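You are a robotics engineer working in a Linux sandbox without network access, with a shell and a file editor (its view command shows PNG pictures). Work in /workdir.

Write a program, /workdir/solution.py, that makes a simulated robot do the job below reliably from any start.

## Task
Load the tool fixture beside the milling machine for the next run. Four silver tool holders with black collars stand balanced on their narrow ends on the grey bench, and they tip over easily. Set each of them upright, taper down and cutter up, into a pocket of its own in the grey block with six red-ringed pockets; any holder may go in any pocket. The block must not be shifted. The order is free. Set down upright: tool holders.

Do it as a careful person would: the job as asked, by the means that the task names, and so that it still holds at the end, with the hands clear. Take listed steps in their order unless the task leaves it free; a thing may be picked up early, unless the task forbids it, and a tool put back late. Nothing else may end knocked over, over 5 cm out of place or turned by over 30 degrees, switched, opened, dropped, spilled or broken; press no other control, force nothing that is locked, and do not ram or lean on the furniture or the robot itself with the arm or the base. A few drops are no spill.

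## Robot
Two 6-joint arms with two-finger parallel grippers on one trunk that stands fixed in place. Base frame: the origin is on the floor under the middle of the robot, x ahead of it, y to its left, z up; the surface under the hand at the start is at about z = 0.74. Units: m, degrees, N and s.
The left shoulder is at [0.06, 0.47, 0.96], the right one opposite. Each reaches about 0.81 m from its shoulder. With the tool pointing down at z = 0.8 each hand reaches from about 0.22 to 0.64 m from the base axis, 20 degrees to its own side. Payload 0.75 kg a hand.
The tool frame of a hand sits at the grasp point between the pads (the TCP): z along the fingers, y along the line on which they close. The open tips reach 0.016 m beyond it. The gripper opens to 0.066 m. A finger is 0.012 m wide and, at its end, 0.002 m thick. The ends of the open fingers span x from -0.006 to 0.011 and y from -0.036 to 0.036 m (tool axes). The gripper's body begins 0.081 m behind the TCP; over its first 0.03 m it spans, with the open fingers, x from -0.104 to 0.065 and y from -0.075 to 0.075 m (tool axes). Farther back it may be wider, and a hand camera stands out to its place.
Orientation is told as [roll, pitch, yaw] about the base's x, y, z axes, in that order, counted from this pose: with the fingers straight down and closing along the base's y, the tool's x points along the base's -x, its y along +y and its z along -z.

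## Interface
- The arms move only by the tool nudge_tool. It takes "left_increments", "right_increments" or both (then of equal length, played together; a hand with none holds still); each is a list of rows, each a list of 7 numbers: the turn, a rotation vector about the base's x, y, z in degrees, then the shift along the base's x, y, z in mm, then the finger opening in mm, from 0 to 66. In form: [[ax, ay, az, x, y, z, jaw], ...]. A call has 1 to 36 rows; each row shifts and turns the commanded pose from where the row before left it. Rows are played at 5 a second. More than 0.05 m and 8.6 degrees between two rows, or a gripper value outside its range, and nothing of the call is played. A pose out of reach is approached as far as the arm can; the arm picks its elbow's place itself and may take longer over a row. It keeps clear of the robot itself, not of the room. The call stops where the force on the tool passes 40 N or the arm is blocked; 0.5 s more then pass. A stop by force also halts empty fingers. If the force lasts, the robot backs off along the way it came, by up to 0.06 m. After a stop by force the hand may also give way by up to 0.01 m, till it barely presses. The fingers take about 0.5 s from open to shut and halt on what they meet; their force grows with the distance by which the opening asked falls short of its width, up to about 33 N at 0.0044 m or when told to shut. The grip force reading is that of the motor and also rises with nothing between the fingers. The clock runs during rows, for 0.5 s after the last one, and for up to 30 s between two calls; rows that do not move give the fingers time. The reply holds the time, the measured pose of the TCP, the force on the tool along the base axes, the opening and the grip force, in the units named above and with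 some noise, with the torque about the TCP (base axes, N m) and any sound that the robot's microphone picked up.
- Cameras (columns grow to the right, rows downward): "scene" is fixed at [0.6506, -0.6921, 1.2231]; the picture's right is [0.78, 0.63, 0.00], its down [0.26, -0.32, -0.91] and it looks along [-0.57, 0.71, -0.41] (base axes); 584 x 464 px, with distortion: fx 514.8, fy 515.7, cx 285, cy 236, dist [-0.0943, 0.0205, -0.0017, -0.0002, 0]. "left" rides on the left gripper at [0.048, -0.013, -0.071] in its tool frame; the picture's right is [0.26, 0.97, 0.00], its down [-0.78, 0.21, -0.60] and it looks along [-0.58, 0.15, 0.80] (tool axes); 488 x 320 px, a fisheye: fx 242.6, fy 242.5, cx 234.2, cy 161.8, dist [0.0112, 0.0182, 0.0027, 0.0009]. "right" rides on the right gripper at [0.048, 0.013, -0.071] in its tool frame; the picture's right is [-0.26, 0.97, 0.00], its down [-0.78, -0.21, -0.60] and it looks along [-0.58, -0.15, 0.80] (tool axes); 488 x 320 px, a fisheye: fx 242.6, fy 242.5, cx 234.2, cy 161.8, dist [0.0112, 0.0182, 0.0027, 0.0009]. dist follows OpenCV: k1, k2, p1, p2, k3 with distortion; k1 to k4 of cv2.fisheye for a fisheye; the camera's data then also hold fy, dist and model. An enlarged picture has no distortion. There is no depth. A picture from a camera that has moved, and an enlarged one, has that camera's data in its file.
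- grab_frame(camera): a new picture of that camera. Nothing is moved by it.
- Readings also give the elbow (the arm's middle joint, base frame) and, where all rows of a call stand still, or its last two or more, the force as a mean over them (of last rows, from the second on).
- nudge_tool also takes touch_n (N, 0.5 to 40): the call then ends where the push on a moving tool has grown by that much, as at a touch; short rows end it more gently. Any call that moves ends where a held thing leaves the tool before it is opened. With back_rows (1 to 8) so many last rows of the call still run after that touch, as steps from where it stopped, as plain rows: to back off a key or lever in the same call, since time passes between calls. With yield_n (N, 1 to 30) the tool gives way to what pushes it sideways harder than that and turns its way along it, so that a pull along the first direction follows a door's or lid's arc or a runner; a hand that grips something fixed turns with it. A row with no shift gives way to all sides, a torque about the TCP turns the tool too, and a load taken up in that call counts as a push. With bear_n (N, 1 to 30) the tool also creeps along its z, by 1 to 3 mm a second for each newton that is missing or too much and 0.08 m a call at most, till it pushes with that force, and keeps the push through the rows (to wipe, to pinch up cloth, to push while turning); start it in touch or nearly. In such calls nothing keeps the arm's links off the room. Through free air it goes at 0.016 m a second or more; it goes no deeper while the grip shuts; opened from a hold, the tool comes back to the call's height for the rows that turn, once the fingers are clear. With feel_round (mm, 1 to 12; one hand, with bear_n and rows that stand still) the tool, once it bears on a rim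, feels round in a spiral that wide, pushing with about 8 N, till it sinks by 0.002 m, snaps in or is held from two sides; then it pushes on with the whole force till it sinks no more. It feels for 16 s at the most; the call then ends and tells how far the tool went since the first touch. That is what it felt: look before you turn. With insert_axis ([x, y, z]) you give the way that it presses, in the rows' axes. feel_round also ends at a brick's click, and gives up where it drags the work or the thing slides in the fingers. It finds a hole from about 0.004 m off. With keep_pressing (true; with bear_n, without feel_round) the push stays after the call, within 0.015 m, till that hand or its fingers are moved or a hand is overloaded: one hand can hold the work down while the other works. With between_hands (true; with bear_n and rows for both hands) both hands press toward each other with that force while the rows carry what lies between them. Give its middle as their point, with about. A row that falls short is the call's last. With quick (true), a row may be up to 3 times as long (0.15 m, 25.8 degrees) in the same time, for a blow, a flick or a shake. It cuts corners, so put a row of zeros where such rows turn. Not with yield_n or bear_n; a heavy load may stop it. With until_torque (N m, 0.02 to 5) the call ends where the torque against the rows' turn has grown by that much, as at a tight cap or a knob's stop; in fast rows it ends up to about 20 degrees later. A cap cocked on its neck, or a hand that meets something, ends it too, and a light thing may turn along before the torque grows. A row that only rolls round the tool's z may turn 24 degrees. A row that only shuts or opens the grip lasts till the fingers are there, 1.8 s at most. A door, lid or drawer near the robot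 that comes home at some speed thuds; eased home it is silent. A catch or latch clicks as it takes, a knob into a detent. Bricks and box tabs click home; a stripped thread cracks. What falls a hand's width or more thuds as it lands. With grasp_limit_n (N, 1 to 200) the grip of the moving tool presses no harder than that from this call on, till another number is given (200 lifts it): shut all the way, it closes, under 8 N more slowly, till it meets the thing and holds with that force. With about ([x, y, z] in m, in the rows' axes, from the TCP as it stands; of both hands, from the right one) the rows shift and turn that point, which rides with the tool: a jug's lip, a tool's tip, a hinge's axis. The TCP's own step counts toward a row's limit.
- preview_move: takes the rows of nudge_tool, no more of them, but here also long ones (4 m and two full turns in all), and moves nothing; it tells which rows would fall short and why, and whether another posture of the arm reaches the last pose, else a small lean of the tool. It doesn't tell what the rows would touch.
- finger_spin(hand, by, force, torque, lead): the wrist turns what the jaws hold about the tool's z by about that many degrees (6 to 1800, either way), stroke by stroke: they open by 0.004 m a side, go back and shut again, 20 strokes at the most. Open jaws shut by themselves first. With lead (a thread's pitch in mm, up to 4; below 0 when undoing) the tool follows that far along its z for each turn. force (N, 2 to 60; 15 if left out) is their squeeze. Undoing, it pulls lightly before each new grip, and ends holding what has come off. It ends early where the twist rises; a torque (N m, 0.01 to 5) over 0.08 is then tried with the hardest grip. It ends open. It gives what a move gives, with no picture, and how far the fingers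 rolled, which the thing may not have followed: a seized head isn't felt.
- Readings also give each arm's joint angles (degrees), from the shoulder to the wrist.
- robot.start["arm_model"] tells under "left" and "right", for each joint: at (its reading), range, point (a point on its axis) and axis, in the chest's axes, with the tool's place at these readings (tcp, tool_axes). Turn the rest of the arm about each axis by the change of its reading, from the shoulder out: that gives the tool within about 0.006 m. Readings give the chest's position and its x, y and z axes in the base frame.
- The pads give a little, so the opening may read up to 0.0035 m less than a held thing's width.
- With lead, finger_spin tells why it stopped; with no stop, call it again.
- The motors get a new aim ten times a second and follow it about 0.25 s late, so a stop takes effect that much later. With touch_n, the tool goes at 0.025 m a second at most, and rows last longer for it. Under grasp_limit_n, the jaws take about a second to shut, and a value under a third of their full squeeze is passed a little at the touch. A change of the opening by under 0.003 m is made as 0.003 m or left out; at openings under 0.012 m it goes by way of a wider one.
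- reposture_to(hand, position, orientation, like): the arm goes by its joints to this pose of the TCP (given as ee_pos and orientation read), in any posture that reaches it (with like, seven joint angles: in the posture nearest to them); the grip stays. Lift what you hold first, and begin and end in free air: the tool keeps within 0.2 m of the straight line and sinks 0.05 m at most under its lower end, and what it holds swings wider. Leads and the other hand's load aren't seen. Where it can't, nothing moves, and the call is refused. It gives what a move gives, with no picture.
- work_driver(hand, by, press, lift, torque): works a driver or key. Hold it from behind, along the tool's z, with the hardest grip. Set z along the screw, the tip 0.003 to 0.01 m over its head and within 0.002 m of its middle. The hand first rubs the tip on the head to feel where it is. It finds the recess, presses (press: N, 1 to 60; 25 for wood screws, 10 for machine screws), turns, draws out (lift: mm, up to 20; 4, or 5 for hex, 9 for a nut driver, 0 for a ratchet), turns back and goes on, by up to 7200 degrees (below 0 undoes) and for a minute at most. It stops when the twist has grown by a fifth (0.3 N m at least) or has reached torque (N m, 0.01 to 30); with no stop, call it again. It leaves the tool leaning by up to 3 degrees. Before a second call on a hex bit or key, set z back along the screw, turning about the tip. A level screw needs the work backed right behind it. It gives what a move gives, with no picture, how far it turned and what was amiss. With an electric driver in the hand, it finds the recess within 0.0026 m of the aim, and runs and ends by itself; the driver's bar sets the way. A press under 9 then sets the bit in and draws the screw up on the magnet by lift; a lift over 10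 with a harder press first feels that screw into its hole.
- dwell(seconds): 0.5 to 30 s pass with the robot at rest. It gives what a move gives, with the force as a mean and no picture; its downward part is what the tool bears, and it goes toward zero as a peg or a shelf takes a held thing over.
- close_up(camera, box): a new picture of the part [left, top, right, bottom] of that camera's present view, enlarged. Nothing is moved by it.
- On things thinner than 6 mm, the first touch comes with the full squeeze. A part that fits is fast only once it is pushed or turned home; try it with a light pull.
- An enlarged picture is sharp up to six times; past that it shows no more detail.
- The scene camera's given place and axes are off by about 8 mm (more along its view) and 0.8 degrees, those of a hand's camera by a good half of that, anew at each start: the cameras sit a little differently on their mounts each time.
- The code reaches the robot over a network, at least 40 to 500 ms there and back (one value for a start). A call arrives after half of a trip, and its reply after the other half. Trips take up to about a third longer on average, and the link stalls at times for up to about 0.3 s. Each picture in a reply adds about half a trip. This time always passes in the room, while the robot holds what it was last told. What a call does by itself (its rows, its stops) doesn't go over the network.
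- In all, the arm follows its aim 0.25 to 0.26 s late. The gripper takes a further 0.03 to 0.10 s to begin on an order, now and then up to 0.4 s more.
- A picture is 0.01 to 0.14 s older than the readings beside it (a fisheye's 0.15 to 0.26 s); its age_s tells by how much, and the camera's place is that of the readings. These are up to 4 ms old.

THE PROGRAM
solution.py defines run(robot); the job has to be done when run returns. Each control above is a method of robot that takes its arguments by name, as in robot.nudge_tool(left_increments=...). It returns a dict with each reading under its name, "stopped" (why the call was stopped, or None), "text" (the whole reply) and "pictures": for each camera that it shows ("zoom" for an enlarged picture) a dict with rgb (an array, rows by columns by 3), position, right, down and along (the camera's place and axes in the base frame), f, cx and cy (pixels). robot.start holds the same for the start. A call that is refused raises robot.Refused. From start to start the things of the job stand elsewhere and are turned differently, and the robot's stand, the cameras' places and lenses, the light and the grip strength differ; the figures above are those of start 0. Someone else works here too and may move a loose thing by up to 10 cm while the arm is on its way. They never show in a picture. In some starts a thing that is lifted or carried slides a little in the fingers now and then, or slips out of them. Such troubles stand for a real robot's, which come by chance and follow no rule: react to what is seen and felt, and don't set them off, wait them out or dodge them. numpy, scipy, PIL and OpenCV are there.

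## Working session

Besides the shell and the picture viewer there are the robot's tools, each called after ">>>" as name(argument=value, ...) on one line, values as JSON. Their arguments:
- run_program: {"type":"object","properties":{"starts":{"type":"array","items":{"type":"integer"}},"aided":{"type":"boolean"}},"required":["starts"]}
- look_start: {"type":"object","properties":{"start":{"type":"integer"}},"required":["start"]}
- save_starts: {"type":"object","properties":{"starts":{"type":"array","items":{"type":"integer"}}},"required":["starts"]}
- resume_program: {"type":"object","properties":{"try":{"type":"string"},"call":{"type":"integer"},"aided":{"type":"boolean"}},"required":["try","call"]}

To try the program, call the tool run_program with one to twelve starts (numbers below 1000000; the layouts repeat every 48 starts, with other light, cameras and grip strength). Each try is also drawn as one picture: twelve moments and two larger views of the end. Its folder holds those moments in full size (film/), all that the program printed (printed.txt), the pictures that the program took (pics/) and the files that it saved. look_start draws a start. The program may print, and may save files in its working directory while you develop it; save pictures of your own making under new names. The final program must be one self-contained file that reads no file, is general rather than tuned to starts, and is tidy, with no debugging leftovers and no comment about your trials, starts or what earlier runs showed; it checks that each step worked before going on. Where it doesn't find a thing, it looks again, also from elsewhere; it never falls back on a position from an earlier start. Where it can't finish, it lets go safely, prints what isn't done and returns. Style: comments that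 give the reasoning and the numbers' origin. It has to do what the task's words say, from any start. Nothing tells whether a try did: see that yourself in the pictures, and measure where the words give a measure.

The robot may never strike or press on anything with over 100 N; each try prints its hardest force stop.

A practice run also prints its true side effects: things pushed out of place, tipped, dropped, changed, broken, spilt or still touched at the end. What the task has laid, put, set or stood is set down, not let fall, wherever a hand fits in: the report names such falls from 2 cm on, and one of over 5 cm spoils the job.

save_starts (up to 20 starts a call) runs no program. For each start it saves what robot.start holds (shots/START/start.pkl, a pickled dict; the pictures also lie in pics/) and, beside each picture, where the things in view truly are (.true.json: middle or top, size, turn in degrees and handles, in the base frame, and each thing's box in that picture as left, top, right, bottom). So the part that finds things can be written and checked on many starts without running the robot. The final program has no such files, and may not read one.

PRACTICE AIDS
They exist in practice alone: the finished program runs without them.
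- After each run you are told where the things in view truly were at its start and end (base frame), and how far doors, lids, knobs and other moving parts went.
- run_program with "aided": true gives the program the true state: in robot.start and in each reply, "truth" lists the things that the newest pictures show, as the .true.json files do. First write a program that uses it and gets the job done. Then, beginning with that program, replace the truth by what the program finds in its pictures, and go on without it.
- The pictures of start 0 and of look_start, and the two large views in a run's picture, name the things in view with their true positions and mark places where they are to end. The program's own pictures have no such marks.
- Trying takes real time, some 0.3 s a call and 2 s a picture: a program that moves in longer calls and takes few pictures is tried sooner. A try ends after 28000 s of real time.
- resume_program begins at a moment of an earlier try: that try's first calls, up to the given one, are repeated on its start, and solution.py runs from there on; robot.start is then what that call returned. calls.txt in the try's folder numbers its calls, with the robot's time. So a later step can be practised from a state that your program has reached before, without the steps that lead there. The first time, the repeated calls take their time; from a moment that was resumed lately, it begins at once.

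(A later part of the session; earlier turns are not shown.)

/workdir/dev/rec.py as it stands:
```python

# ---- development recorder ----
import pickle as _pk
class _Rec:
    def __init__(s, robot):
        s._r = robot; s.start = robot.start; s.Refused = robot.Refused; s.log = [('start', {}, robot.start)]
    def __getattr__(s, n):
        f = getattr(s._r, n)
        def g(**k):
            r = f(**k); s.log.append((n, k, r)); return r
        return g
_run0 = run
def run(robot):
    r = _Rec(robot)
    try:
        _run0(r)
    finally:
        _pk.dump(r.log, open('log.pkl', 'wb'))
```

```bash
cd /workdir/dev; ls; wc -l src/*.py; cat mk.sh ed.py; cat src/a_base.py src/b_vision.py
```

```text
a.png
b.png
cal.pkl
common.py
draw.py
ed.py
exp1.py
exp2.py
exp3.py
geo.py
hooks.py
l1.py
l2.py
l3.py
l4.py
lag.pkl
m0.png
m1.png
m2.png
mk.sh
mot.py
o1
o2
p1.py
rec.py
replay.py
rk.py
s1.py
slides.py
snap.py
snaps
sol.py
src
t1.py
t2.out
t2.py
t3.py
t4.py
t5.py
t6.py
t7.py
v1.py
v2.py
v3.py
v4.py
v5.py
v6.py
v7.py
v7.sh
  146 src/a_base.py
  251 src/b_vision.py
   58 src/c_filter.py
  178 src/d_arm.py
  235 src/e_world.py
  232 src/f_plan.py
  166 src/g_job.py
 1266 total
#!/bin/sh
# mk.sh [dev|final]
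cd /workdir/dev; cat src/*.py > sol.py
if [ "$1" = final ]; then cp sol.py ../solution.py; elif [ "$1" = dev ]; then cat sol.py $2 hooks.py rec.py > ../solution.py; fi
class F:
    def __init__(s,n):
        import glob; s.p=glob.glob(f'/workdir/dev/src/{n}*.py')[0] if len(n)==1 else n; s.s=open(s.p).read()
    def r(s,a,b,n=1):
        assert s.s.count(a)>=1,('missing',a); assert n==0 or s.s.count(a)==n,('count',s.s.count(a),a); s.s=s.s.replace(a,b); open(s.p,'w').write(s.s); return s
    def cut(s,a,b,new):
        i=s.s.index(a); j=s.s.index(b,i) if b else len(s.s); s.s=s.s[:i]+new+s.s[j:]; open(s.p,'w').write(s.s); return s
"""Sets four tool holders upright into the pockets of the rack.

Seeing: the known outlines of the rack, the holders and the fingers are fitted
to the edges in the pictures. One Kalman filter turns these fits into the places
of the things and the errors of the cameras and of the arms' joint readings.

Planning: an arm reaches far pockets only with its tool tilted outward, so a
search picks the order, the arm, the tilt and the pockets that leave most room.

Moving: the hand is steered by the filter's pose, with the joints' friction made
up for. Every grasp, lift and seating is checked before the next step.

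Units: m, radians and N; a pose is a 4 x 4 matrix.
"""
import functools
import heapq
import itertools

import cv2
import numpy as np
from scipy.spatial import ConvexHull
from scipy.spatial.transform import Rotation

MM, DEG = 0.001, np.pi / 180
UP = np.array([0.0, 0.0, 1.0])
BENCH = 0.74                              # given with the task
WORK_AREA = ((0.13, 0.68), (-0.62, 0.5))  # x and y of the bench that the arms reach
HOLDER_COUNT = 4

# The rack, measured in enlarged pictures: 2 x 3 rings that touch each other,
# flush with its top. Its frame lies in the middle of the rings' upper faces.
RACK_HEIGHT, RACK_HALF = 70 * MM, np.array([100, 110]) * MM
RING_OUTER, RING_INNER, RING_DEPTH = 34.9 * MM, 17 * MM, 22 * MM
POCKETS = np.array([[x, y, 0] for x in (-35, 35) for y in (-70, 0, 70)]) * MM

# A holder, measured likewise, as (height, radius): pull stud, taper, flange, black
# neck, black nut, and the thickest cutter. Its frame lies in the middle of the nut.
PROFILE = np.array([
    (-119, 5.5), (-113, 5.5), (-109, 3.5), (-99.6, 3.5), (-99.5, 8.8), (-53.1, 15.9), (-53, 23),
    (-35, 23), (-34.9, 13), (-9.1, 13), (-9, 16), (9, 16), (13, 5), (43, 5)]) * MM
FOOT, FLANGE_UNDERSIDE, MIDDLE, NUT_WIDTH = -119 * MM, -53 * MM, -38 * MM, 32 * MM
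# Balls (height, radius) that cover a holder, for clearances and lines of sight.
BALLS = np.array([(-113, 7), (-97, 10), (-79, 13), (-63, 16), (-44, 24), (-21, 15), (0, 18),
                  (19, 7), (29, 7), (39, 7)]) * MM
JAW_OPEN = 66 * MM


# ---------------------------------------------------------------- geometry

def unit(v):
    return v / np.maximum(np.linalg.norm(v, axis=-1, keepdims=True), 1e-12)


def spin(axis, angle):
    """Rotation matrices about the x, y or z axis (0, 1, 2)."""
    turn = np.zeros(np.shape(angle) + (3, 3))
    i, j = (axis + 1) % 3, (axis + 2) % 3
    turn[..., axis, axis] = 1
    turn[..., i, i] = turn[..., j, j] = np.cos(angle)
    turn[..., j, i] = np.sin(angle)
    turn[..., i, j] = -turn[..., j, i]
    return turn


def pose(turn=np.eye(3), place=(0, 0, 0)):
    out = np.zeros(np.broadcast_shapes(np.shape(turn)[:-2], np.shape(place)[:-1]) + (4, 4))
    out[..., :3, :3], out[..., :3, 3], out[..., 3, 3] = turn, place, 1
    return out


def shift(place):
    return pose(place=place)


def inverse(frame):
    return np.linalg.inv(frame)


def apply(frame, points):
    """Points (n x 3) carried by one pose or by a stack of poses."""
    return points @ np.swapaxes(frame[..., :3, :3], -1, -2) + frame[..., None, :3, 3]


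def from_vector(v):
    """The pose for six numbers: a shift and a rotation vector."""
    return pose(Rotation.from_rotvec(v[..., 3:]).as_matrix(), v[..., :3])


def to_vector(frame):
    turn = Rotation.from_matrix(frame[..., :3, :3]).as_rotvec()
    return np.concatenate([frame[..., :3, 3], turn], -1)


def on_axis(frame, heights):
    """The points at these heights on a frame's z axis."""
    return apply(frame, np.outer(heights, UP))


def lean(frame):
    """The angle between a frame's z axis and the vertical."""
    return np.arccos(np.clip(frame[..., 2, 2], -1, 1))


def wrap(angle):
    return (angle + np.pi) % (2 * np.pi) - np.pi


class Solid:
    """A convex body, given by its corners in mm."""

    def __init__(self, corners):
        self.corners = np.array(list(corners), float) * MM
        faces = np.unique(ConvexHull(self.corners).equations.round(7), axis=0)
        self.normals, self.offsets = faces[:, :3], faces[:, 3]

    def distance(self, points):
        """Exact before a face, too small (so on the safe side) near an edge."""
        return (points @ self.normals.T + self.offsets).max(-1)

    def hides(self, eye, points):
        start = self.normals @ eye + self.offsets
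        rate = (points - eye) @ self.normals.T
        crossing = -start / np.where(rate == 0, 1e-12, rate)
        enters = np.where(rate < 0, crossing, 0).max(-1)
        leaves = np.where(rate >= 0, crossing, 1).min(-1)
        return (enters > 0) & (enters < np.minimum(leaves, 1))


def box(xs, ys, zs):
    return Solid(itertools.product(xs, ys, zs))


@functools.lru_cache(maxsize=None)
def gripper_solids(opening_mm):
    """The gripper in its tool frame, from the task's figures and from pictures."""
    solids = [box((-25, 28), (-75, 75), (-112, -70)),      # rails
              box((-35, 35), (-35, 35), (-225, -110)),     # motor and wrist
              box((-120, -30), (-25, 25), (-150, -95)),    # bracket on its back
              box((32, 66), (-32, 32), (-95, -56))]        # hand camera
    for side in (-1, 1):
        pad = side * (opening_mm / 2 + np.array([0, 3, 5, 26, 42]))
        solids.append(Solid([*itertools.product((-2, 10), pad[:2], [16]),
                             *itertools.product((-22, 22), pad[2:4], [-40])]))
        solids.append(box((-28, 31), pad[[1, 4]], (-72, -36)))
    return solids


# ---------------------------------------------------------------- pictures

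class Picture:
    """One picture, its lens, and the pose that the robot gives for its camera."""

    def __init__(self, camera, data):
        self.camera = camera
        self.rgb = np.asarray(data["rgb"], np.float32)
        axes = np.array([data["right"], data["down"], data["along"]]).T
        self.given_pose = pose(Rotation.from_matrix(axes).as_matrix(), data["position"])
        self.focal = np.array([data["f"], data.get("fy", data["f"])])
        self.centre = np.array([data["cx"], data["cy"]])
        self.model, self.dist = data.get("model"), data.get("dist")
        self.size = np.array(self.rgb.shape[1::-1])

    def project(self, points):
        """Pixels of points given in the camera's frame."""
        k = self.dist
        if self.model == "fisheye":
            off = np.linalg.norm(points[..., :2], axis=-1, keepdims=True) + 1e-12
            angle = np.arctan2(off, points[..., 2:])
            gain = np.polyval([*k[3::-1], 1], angle * angle)
            return points[..., :2] * (angle * gain / off) * self.focal + self.centre
        flat = points[..., :2] / np.maximum(points[..., 2:], 1e-4)
        if k is not None:
            x, y = flat[..., 0], flat[..., 1]
            r2 = np.minimum(x * x + y * y, 1)  # the polynomial holds within the view only
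            gain = 1 + r2 * (k[0] + r2 * (k[1] + r2 * k[4]))
            gain = gain + 2 * (k[2] * y + k[3] * x) * (r2 < 1)
            flat = np.stack([x * gain + k[3] * r2, y * gain + k[2] * r2], -1)
        return flat * self.focal + self.centre

    def contains(self, pixels, border=4):
        return ((pixels > border) & (pixels < self.size - 1 - border)).all(-1)

    def darkness(self):
        """Minus the log of the brightness: its differences don't depend on the light."""
        return -np.log(cv2.GaussianBlur(self.rgb.mean(-1), (0, 0), 0.6) + 10)

    def redness(self):
        """The log of the brightness of what is red, and lowest on all else: the rings'
        lit faces stand out in it from their own walls as well as from the grey."""
        red, green, blue = np.moveaxis(cv2.GaussianBlur(self.rgb, (0, 0), 0.6), -1, 0)
        excess = red - green - 2 * np.maximum(green - blue, 0)  # orange doesn't count
        return np.log(np.clip((excess - 3) / (0.15 * red + 1) - 0.4, 0, 1) * self.rgb.mean(-1) + 40)


def sample(image, pixels):
    """Values of an image at a two-dimensional array of pixels; NaN outside it."""
    pixels = np.clip(pixels, -9, 9999).astype(np.float32)
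    return np.concatenate([  # remap takes at most 32767 rows at a time
        cv2.remap(image, pixels[i:i + 30000], None, cv2.INTER_LINEAR,
                  borderMode=cv2.BORDER_CONSTANT, borderValue=(np.nan,) * 3)
        for i in range(0, len(pixels), 30000)])


# ---------------------------------------------------------------- outlines
# An outline is an array with a row per edge point: its place, the edge's
# direction, a step across the edge to the outside, and 1 where the inside is
# known to be the darker (or redder) side, else 0.

def outline_rows(points, along, outward, signed):
    return np.column_stack([*np.broadcast_arrays(points, along, outward),
                            np.full(len(points), float(signed))])


def step_across(rows, eye, length):
    """Makes the outward steps square to the line of sight, and this long."""
    across = unit(np.cross(rows[:, 3:6], rows[:, :3] - eye))
    rows[:, 6:9] = length * across * np.sign((across * rows[:, 6:9]).sum(-1, keepdims=True))
    return rows


def circle(count, start=0.0):
    return spin(2, start + np.arange(count) * 2 * np.pi / count)[:, :, 0]


def rack_outline(eye):
    out = circle(24, 7.5 * DEG)
    rows = np.concatenate([
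        outline_rows(middle + out * radius, np.cross(UP, out), out * step, True)
        for middle in POCKETS for radius, step in ((RING_OUTER, 6 * MM), (RING_INNER, -8 * MM))])
    # No edge shows where two rings touch.
    second = np.sort(np.linalg.norm(rows[:, None, :3] - POCKETS, axis=-1))[:, 1]
    return rows[second > RING_OUTER + 6 * MM]


def holder_outline(eye):
    """The rims and the side lines of a holder that can be seen from the eye."""
    bearing, away = np.arctan2(eye[1], eye[0]), np.hypot(eye[0], eye[1])
    parts = []
    # Rims: height, radius, and which way along the axis is outside.
    for height, radius, face in ((9, 16, 1), (-9, 16, -1), (-34.8, 13, -1), (-35, 23, 1),
                                 (-41, 23, 1), (-47, 23, 1), (-53, 23, -1), (-99.5, 8.8, -1)):
        out = circle(2 * round(radius * (1.2 if height in (9, -34.8) else 0.7)), bearing)
        points = (out * radius + UP * height) * MM
        front = ((eye - points) * out).sum(-1) > 0
        skyline = front != (face * (eye[2] - height * MM) > 0)
        rim = functools.partial(outline_rows, points, np.cross(UP, out))
        if height == 9:     # from a low angle the nut's cone rises over its far rim
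            parts.append(rim(out + UP, True)[skyline & (eye[2] - height * MM > 0.4 * away)])
            parts.append(rim(UP, True)[front])
        elif height == -9:  # before the black neck the black nut shows no edge
            parts.append(rim(out - UP, True)[skyline & (np.abs(out @ out[0]) < 0.7)])
        elif radius == 13:  # the neck's foot: black above it, the flange below
            parts.append(rim(-UP, True)[front])
        else:
            parts.append(rim(out + UP * face, False)[front | (height in (-35, -53))])
    # Side lines: their two ends, the number of points, black inside. The neck
    # bears a white label, so either of its sides may be the darker one.
    for low, high, count, black in ((-7.5, 7.5, 8, True), (-32, -11, 8, False),
                                    (-40, -36, 2, False), (-52, -48, 2, False),
                                    (-97, -57, 12, False), (-108, -101, 3, False),
                                    (-118, -114, 2, False)):
        heights = np.linspace(low, high, count) * MM
        radii = np.interp(heights, *PROFILE.T)
        slope = (radii[-1] - radii[0]) / (heights[-1] - heights[0])
        grazing = (radii[0] + slope * (eye[2] - heights[0])) / max(away, 1e-6)
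        if abs(grazing) < 0.8:
            for side in (-1, 1):
                out = circle(1, bearing + side * np.arccos(grazing))
                points = out * radii[:, None] + np.outer(heights, UP)
                parts.append(outline_rows(points, UP + slope * out, out, black))
    rows = np.concatenate(parts)
    # Walk from each point toward the eye, to drop those behind the holder itself.
    walk = rows[:, None, :3] + (unit(eye - rows[:, :3])[:, None]
                                * np.arange(2, 130, 3)[:, None] * MM)
    within = np.interp(walk[..., 2], *PROFILE.T, left=0, right=0) - 0.2 * MM
    behind = (np.hypot(walk[..., 0], walk[..., 1]) < within).any(-1)
    return step_across(rows[~behind], eye, 2.5 * MM)


def finger_outline(eye):
    """The ends of the open fingers (tool frame), as measured in hand pictures."""
    parts = []
    for side in (-1, 1):
        for start, end, count, outward in (
                ((7.5, 0, 14.5), (0.6, 0, 14.5), 6, (0, -1, 0)),          # tip
                ((-1.5, 0.2, 12.5), (-14.9, 3.8, -25.5), 14, (0, -1, 0)),  # far side of the pad
                ((9.2, 2.6, 13), (15.1, 14.4, -15.5), 14, (1, 0, 1))):     # back
            mirror = np.array([1, side, 1])
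            points = (np.linspace(start, end, count) * MM + [0, JAW_OPEN / 2, 0]) * mirror
            parts.append(outline_rows(points, unit(points[-1] - points[0]), outward * mirror, True))
    return step_across(np.concatenate(parts), eye, 1.5 * MM)


# ---------------------------------------------------------------- matching

def contrast(picture, rows, frames, red):
    """How well an outline's edges show (at most 1), for poses in the camera's frame."""
    image = picture.redness if red else picture.darkness
    deep, close, outer = (
        sample(image, picture.project(apply(frames, rows[:, :3] + way * rows[:, 6:9])))
        for way in (-1, -0.35, 1))
    signed = rows[:, 9] > 0
    inner = np.where(signed, np.maximum(deep, close), close)  # a label leaves little black
    # A step of a third in brightness is a full edge. Edges of either sign are
    # common in clutter and count for half at the most.
    step = np.clip(np.nan_to_num(inner - outer) * 3, -1, 1)
    return np.where(signed, step, np.minimum(np.abs(step), 0.5)).sum(-1) / np.where(signed, 1, 0.5).sum()


def find_edges(picture, rows, frame, red, reach):
    """Seeks an edge within reach (pixels) across each point of an outline.

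    Returns where it lies, its normal, and whether there is one."""
    here, ahead, outside = (picture.project(apply(frame, rows[:, :3] + step))
                            for step in (0, rows[:, 3:6] * 1e-4, rows[:, 6:9] * 0.05))
    normal = unit((ahead - here)[:, ::-1] * [1, -1])
    normal *= np.sign((normal * (outside - here)).sum(-1, keepdims=True))
    offsets = np.arange(-2 * np.ceil(reach) - 3, 2 * np.ceil(reach) + 4) / 2
    line = here[:, None] + offsets[:, None] * normal[:, None]
    sideways = unit(ahead - here)[:, None]  # three lines side by side, against grain
    values = sum(sample(picture.rgb, line + k * sideways) for k in (-1, 0, 1)) / 3
    rise = np.nan_to_num(values[:, 4:] - values[:, :-4])
    level = np.nan_to_num(values).mean((1, 2))[:, None]
    strength = np.sqrt((rise ** 2).mean(-1)) / (2 + 0.03 * level)
    if red:  # of a face's edge and its wall's edge, only the former begins on the face
        redness = np.nan_to_num(sample(picture.redness, line - normal[:, None]))
        on_face = redness[:, :-4] > np.median(redness[:, 0]) - 0.2
    else:
        strength[(rows[:, 9:] > 0) & (rise.sum(-1) < 0)] *= 0.4
    before, peak, after = strength[:, :-2], strength[:, 1:-1], strength[:, 2:]
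    offsets = offsets[3:-3]
    is_edge = (peak > 1) & (peak >= before) & (peak >= after) & (not red or on_face[:, 1:-1])
    merit = is_edge * np.sqrt(np.clip(peak, 0, 6)) * np.exp(-(offsets / reach) ** 2)
    best = np.arange(len(rows)), merit.argmax(-1)
    curve = np.minimum(before[best] - 2 * peak[best] + after[best], -1e-6)
    offset = offsets[best[1]] + np.clip((before[best] - after[best]) / curve / 4, -0.25, 0.25)
    return here + offset[:, None] * normal, normal, is_edge[best]


class Thing:
    """A rack, holder or pair of fingers. Its pose is base times a small correction
    that the filter keeps; base is in the tool frame of the arm that has it, if any."""

    def __init__(self, outline):
        self.outline, self.red = outline, outline is rack_outline
        self.base, self.arm = np.eye(4), None


class Fit:
    """A thing's pose in a camera's frame, from an expected pose and its covariance.

    contrast and share (of the outline's points that lie on an edge) tell how well
    it fits; weight and pull are the normal equations of those edges at that pose."""

    def __init__(self, picture, thing, expected, spread, visible):
        self.frame, self.count, self.contrast, self.share = expected, 0, 0.0, 0.0
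        prior = np.linalg.inv(spread)
        pixel = np.linalg.norm(expected[:3, 3]) / picture.focal[0]  # its size at the thing
        # Poses are drawn from the covariance, then from the scatter of the best ones,
        # and are judged by the contrast over ever shorter steps across the edges.
        chance, elite, scatter = np.random.default_rng(0), np.zeros((1, 6)), 2 * spread
        for count, width in ((1500, 1), (500, 1), (400, 0.6), (400, 0.4), (300, 0.25), (300, 0.2)):
            rows = visible(self.frame)
            if len(rows) < 15:
                return
            rows[:, 6:9] *= max(width, pixel / np.linalg.norm(rows[0, 6:9]))
            draws = chance.normal(size=(count, 6)) @ np.linalg.cholesky(scatter).T
            tries = np.vstack([elite, elite[chance.integers(len(elite), size=count)] + draws])
            merit = contrast(picture, rows, expected @ from_vector(tries), thing.red)
            elite = tries[np.argsort(0.003 * ((tries @ prior) * tries).sum(-1) - merit)[:20]]
            scatter = 0.4 * np.cov(elite.T) + 0.02 * scatter
            self.frame = expected @ from_vector(elite[0])
        for reach_mm, least in ((1.5, 2.5), (1, 2), (1, 1.5), (1, 1.5)):
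            reach = max(reach_mm * MM / pixel, least)
            rows = visible(self.frame)
            if len(rows) < 15:
                return
            edges, normal, found = find_edges(picture, rows, self.frame, thing.red, reach)
            for _ in range(3):
                nudged = self.frame @ from_vector(np.vstack([np.zeros(6), np.eye(6) * 1e-5]))
                misses = ((picture.project(apply(nudged, rows[:, :3])) - edges) * normal).sum(-1)
                miss, slope = misses[0], (misses[1:] - misses[0]) / 1e-5
                # Edges are good to half a pixel, but neighbours err alike: at most
                # 40 count as independent. Far ones are likely other things' edges.
                trust = found / (1 + (3 * miss / reach) ** 2) ** 2 * min(1, 40 / len(rows)) / 0.25
                self.weight, self.pull = (slope * trust) @ slope.T, -(slope * trust) @ miss
                offset = to_vector(inverse(expected) @ self.frame)
                step = np.linalg.solve(self.weight + prior, self.pull - prior @ offset)
                self.frame = self.frame @ from_vector(step)
                self.pull -= self.weight @ step
        self.count, self.rows = len(rows), rows
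        self.share = np.mean(found & (np.abs(miss) < reach / 2))
        self.contrast = contrast(picture, rows, self.frame[None], thing.red)[0]
        self.surprise = np.sqrt(offset @ prior @ offset)
```

```bash
cd /workdir/dev; cat src/c_filter.py src/d_arm.py
```

```text
# ---------------------------------------------------------------- estimation

def sigmas(mm, degrees):
    return np.concatenate([np.broadcast_to(mm, 3) * MM, np.broadcast_to(degrees, 3) * DEG])


class Filter:
    """An iterated Kalman filter whose state is made of named blocks of six numbers."""

    def __init__(self):
        self.blocks, self.state, self.covariance = {}, np.zeros(0), np.zeros((0, 0))

    def __getitem__(self, key):
        return self.state[self.blocks[key]]

    def reset(self, key, sigma):
        if key not in self.blocks:
            self.blocks[key] = len(self.state) + np.arange(6)
            self.state = np.pad(self.state, (0, 6))
            self.covariance = np.pad(self.covariance, (0, 6))
        block = self.blocks[key]
        self.state[block] = self.covariance[block] = self.covariance[:, block] = 0
        self.loosen(key, sigma)

    def loosen(self, key, sigma):
        self.covariance[self.blocks[key], self.blocks[key]] += np.square(sigma)

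    def forget(self, key):
        keep = np.delete(np.arange(len(self.state)), self.blocks.pop(key))
        self.state, self.covariance = self.state[keep], self.covariance[np.ix_(keep, keep)]
        self.blocks = {name: 6 * i + np.arange(6) for i, name in enumerate(self.blocks)}

    def linearise(self, predict, keys, about):
        """The predicted pose as an offset from about, and its slopes by the state."""
        columns = np.concatenate([self.blocks[key] for key in keys])
        frames = [predict()]
        for column in columns:
            self.state[column] += 1e-6
            frames.append(predict())
            self.state[column] -= 1e-6
        offsets = to_vector(inverse(about) @ np.array(frames))
        slopes = np.zeros((6, len(self.state)))
        slopes[:, columns] = (offsets[1:] - offsets[0]).T / 1e-6
        return offsets[0], slopes

    def update(self, predict, keys, fit, noise):
        """Takes in a fit, which may well leave some directions open."""
        before = self.state.copy()
        for _ in range(3):
            offset, slopes = self.linearise(predict, keys, fit.frame)
            offset = offset + slopes @ (before - self.state)
            spread = slopes @ self.covariance @ slopes.T + noise
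            gain = self.covariance @ slopes.T @ np.linalg.inv(np.eye(6) + fit.weight @ spread)
            self.state = before + gain @ (fit.pull - fit.weight @ offset)
        self.covariance -= gain @ fit.weight @ slopes @ self.covariance
        self.covariance = (self.covariance + self.covariance.T) / 2


# ---------------------------------------------------------------- arms

class Trouble(Exception):
    """A step didn't work."""


class Arm:
    """One arm. Its six angles are: the bearing of its plane, the rise of the upper
    arm, the bend of the elbow, and the roll, bend and roll of the wrist."""

    TOOL_AXES = spin(1, 90 * DEG)  # the tool's z lies along the last link
    # arm_model's ranges in these terms, less a margin. The elbow keeps from full
    # stretch and the wrist from straight, where small steps need wide swings.
    LOWEST = np.array([-150, 12, 28, -135, 14, -160]) * DEG
    HIGHEST = np.array([150, 135, 150, 135, 120, 160]) * DEG

    def __init__(self, robot, side, estimate):
        self.robot, self.side, self.estimate = robot, side, estimate
        start, model = robot.start, robot.start["arm_model"][side]
        points = np.array([model["point"][i] for i in (1, 3, 5)] + [model["tcp"]])
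        self.lengths = np.linalg.norm(np.diff(points, axis=0), axis=1)
        self.shoulder = points[0] + np.round(start["chest position"], 3)
        self.read(start)
        self.camera_mount = inverse(self.forward(self.angles)) @ Picture(
            side, start["pictures"][side]).given_pose
        self.jaw, self.load = JAW_OPEN, 0.0
        self.start_afresh()
        # The readings' errors act like fixed offsets of the joints, largest in the
        # wrist. The sizes, here and of the camera's mount, follow the task's figures.
        estimate.reset((side, "joints"), np.array([0.9, 0.6, 0.6, 2.2, 1.8, 3.0]) * DEG)
        estimate.reset((side, "mount"), sigmas((3, 3, 5), 0.35))
        estimate.reset((side, "sag"), np.array([0.05, 0.3, 0.3, 0.5, 0.7, 0.5]) * DEG)
        self.fingers = Thing(finger_outline)
        self.fingers.arm = self
        estimate.reset(self.fingers, np.zeros(6))

    def forward(self, angles):
        q = np.moveaxis(angles, -1, 0)
        upper = spin(2, q[0]) @ spin(1, -q[1])
        fore = upper @ spin(1, q[2])
        hand = fore @ spin(0, q[3]) @ spin(1, q[4]) @ spin(0, q[5])
        reach = sum(length * link[..., 0] for length, link in zip(self.lengths, (upper, fore, hand)))
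        return pose(hand @ self.TOOL_AXES, self.shoulder + reach)

    def backward(self, tool):
        """The angles for tool poses; out of reach, the elbow comes out straight."""
        upper, fore, hand = self.lengths
        wrist = tool[..., :3, 3] - hand * tool[..., :3, 2] - self.shoulder
        span = np.linalg.norm(wrist, axis=-1)
        bearing = np.arctan2(wrist[..., 1], wrist[..., 0])
        bend = np.arccos(np.clip((span ** 2 - upper ** 2 - fore ** 2) / (2 * upper * fore), -1, 1))
        rise = np.arcsin(wrist[..., 2] / span) + np.arctan2(fore * np.sin(bend),
                                                            upper + fore * np.cos(bend))
        rest = spin(1, rise - bend) @ spin(2, -bearing) @ tool[..., :3, :3] @ self.TOOL_AXES.T
        return np.stack([bearing, rise, bend, np.arctan2(rest[..., 1, 0], -rest[..., 2, 0]),
                         np.arccos(np.clip(rest[..., 0, 0], -1, 1)),
                         np.arctan2(rest[..., 0, 1], rest[..., 0, 2])], -1)

    def offsets(self):
        return self.estimate[self.side, "joints"] + self.load * self.estimate[self.side, "sag"]

    def tool(self):
        """Where the tool truly is."""
        return self.forward(self.angles + self.offsets())

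    def margin(self, tools):
        """How far the joints stay within their ranges at these poses."""
        angles = self.backward(tools) - self.offsets()
        return np.minimum(angles - self.LOWEST, self.HIGHEST - angles).min(-1)

    def read(self, reply):
        turn = Rotation.from_euler("xyz", reply[self.side + "_orientation"], degrees=True)
        self.angles = self.backward(pose(turn.as_matrix() @ spin(1, np.pi),
                                         reply[self.side + "_ee_pos"]))
        self.opening = reply[self.side + "_gripper_width"]
        self.force = np.array(reply[self.side + "_wrist_force"])

    def start_afresh(self):
        """Counts the aims from the present pose, under which the arm has already sunk."""
        self.aim = self.angles.copy()
        self.lag = np.concatenate([sigmas((0, 0, -5), (0, 0.6, 0)),
                                   np.array([0, -0.47, -0.94, 0, -0.1, 0]) * DEG, np.ones(12)])
        self.lag_covariance = np.diag(np.concatenate([
            sigmas(2, (1, 0.3, 0.2)), np.full(6, 0.2 * DEG), np.full(12, 0.15)]) ** 2)

    def lag_terms(self, angles, way, load):
        """The matrix that turns self.lag into how far each joint trails its aim.

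        The terms: an offset of the commanded pose, one of each joint, friction against
        the way a joint last moved, and its yielding to the weight of the hand and of
        a holder. Their sizes are fitted to readings; self.lag refines them."""
        heights = self.forward(angles + np.vstack([np.zeros(6), np.eye(6) * 1e-5]))[:, 2]
        slopes = (heights[1:] - heights[0]) / 1e-5
        to_tool, to_wrist = slopes[:, 3], slopes[:, 3] - self.lengths[2] * slopes[:, 2]  # levers
        friction = [0.15, 0.3, 0.26, 0.12, 0.23, 0.2] + np.abs(to_wrist) * [0, 2, 0.6, 0, 0, 0]
        weight = to_wrist * [0, 3.9, -2.8, 0, 0, 0] + load * to_tool * [0, 1, 0.8, 4.7, 1.3, 0]
        moves = np.hstack([np.eye(6)[:, :3] @ self.forward(angles)[:3, :3], np.eye(6)[:, 3:]])
        offset = (self.backward(self.forward(angles) @ from_vector(moves * 1e-5)) - angles) / 1e-5
        return np.hstack([offset.T, np.eye(6), np.diag(way * friction * DEG), np.diag(weight * DEG)])

    def follow(self, tools, step, load=None):
        """Takes the tool through closely spaced true poses, by step (m) a row."""
        middle, edge = (self.lag_terms(self.angles, way, self.load) @ self.lag for way in (0, 1))
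        way = np.clip((self.aim - self.angles - middle) / (edge - middle), -1, 1)
        self.load = self.load if load is None else load
        path = self.paced(np.vstack([self.angles, self.backward(tools) - self.offsets()]), step)
        # Each joint's aim leads it by its friction, on the side to which it moves.
        aims, run = [], np.zeros(6)
        for last, angles in zip(path, path[1:]):
            change = angles - last
            way = np.clip(way + change / (0.06 * DEG), -1, 1)
            run = np.where(run * change < 0, change, run + change)
            aims.append(angles + self.lag_terms(angles, way, self.load) @ self.lag)
        self.send(aims + aims[-1:], [self.jaw] * (len(aims) + 1))
        self.learn_lag(way, np.abs(run) > 0.12 * DEG, np.abs(path[-1] - path[0]).max())

    def paced(self, path, step):
        """Joint angles row by row along a path, easing in and out."""
        moves = to_vector(inverse(self.forward(path[:-1])) @ self.forward(path[1:]))
        # A row turns the tool by 5 degrees at most (the limit is 8.6), a joint by 8.
        rows = np.max([np.linalg.norm(moves[:, :3], axis=1) / step,
                       np.linalg.norm(moves[:, 3:], axis=1) / (5 * DEG),
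                       np.abs(np.diff(path, axis=0)).max(1) / (8 * DEG)], axis=0)
        # In a stretched arm friction alone reads as over 30 N, close to the stop at 40.
        rows *= np.interp(path[1:, 2], (40 * DEG, 70 * DEG), (2, 1))
        rows = np.concatenate([[0], np.cumsum(rows + 1e-9)])
        speeds = np.convolve(np.ones(int(np.ceil(rows[-1]))), np.ones(3 if rows[-1] > 1 else 1))
        times = np.concatenate([[0], np.cumsum(speeds)]) / speeds.sum() * rows[-1]
        return np.stack([np.interp(times, rows, joint) for joint in path.T], -1)

    def learn_lag(self, way, moved, distance):
        """A Kalman step on how far the joints that have moved stopped from their aims."""
        self.lag_covariance[6:12, 6:12] += np.eye(6) * min(0.04 * DEG + 0.005 * distance, 0.2 * DEG) ** 2
        terms = self.lag_terms(self.angles, way, self.load)
        noise = np.diag(np.where(moved, 0.08 * DEG, 2 * DEG) ** 2)
        gain = self.lag_covariance @ terms.T @ np.linalg.inv(terms @ self.lag_covariance @ terms.T + noise)
        self.lag += gain @ (self.aim - self.angles - terms @ self.lag)
        self.lag_covariance -= gain @ terms @ self.lag_covariance
        self.lag[12:] = np.clip(self.lag[12:], 0.5, 1.5)

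    def send(self, aims, jaws):
        """Plays joint aims and openings as rows, 36 to a call."""
        for first in range(0, len(aims), 36):
            chunk = np.vstack([self.aim, *aims[first:first + 36]])
            frames = self.forward(chunk)
            turns = Rotation.from_matrix(frames[1:, :3, :3] @ frames[:-1, :3, :3].swapaxes(1, 2))
            rows = np.column_stack([turns.as_rotvec(degrees=True),
                                    np.diff(frames[:, :3, 3], axis=0) / MM,
                                    np.round(np.array(jaws[first:first + 36]) / MM, 1)])
            reply = self.robot.nudge_tool(**{self.side + "_increments": rows.tolist()})
            self.read(reply)
            self.aim, self.jaw = chunk[-1], rows[-1, 6] * MM
            if reply["stopped"]:
                self.start_afresh()
                raise Trouble(f"the {self.side} arm was stopped: {reply['stopped']}")

    def grip(self, *openings):
        """Moves the fingers through these openings, a row each, with the arm still."""
        self.send([self.aim] * len(openings), openings)

    def line(self, target, step, load=None):
        self.follow(straight(self.tool(), target), step, load)

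    def settle(self, target, within, tries=3, point=(0, 0, 0)):
        """Corrects the pose until a point of the tool is in place; tells what is left."""
        for left in range(tries, -1, -1):
            miss = np.linalg.norm((self.tool() - target) @ [*point, 1])
            if miss < within or not left:
                return miss
            self.line(target, 6 * MM)


def straight(start, end, count=12):
    """Poses on the straight way between two poses, without the first."""
    move = to_vector(inverse(start) @ end)
    return start @ from_vector(np.outer(np.linspace(0, 1, count + 1)[1:], move))
```

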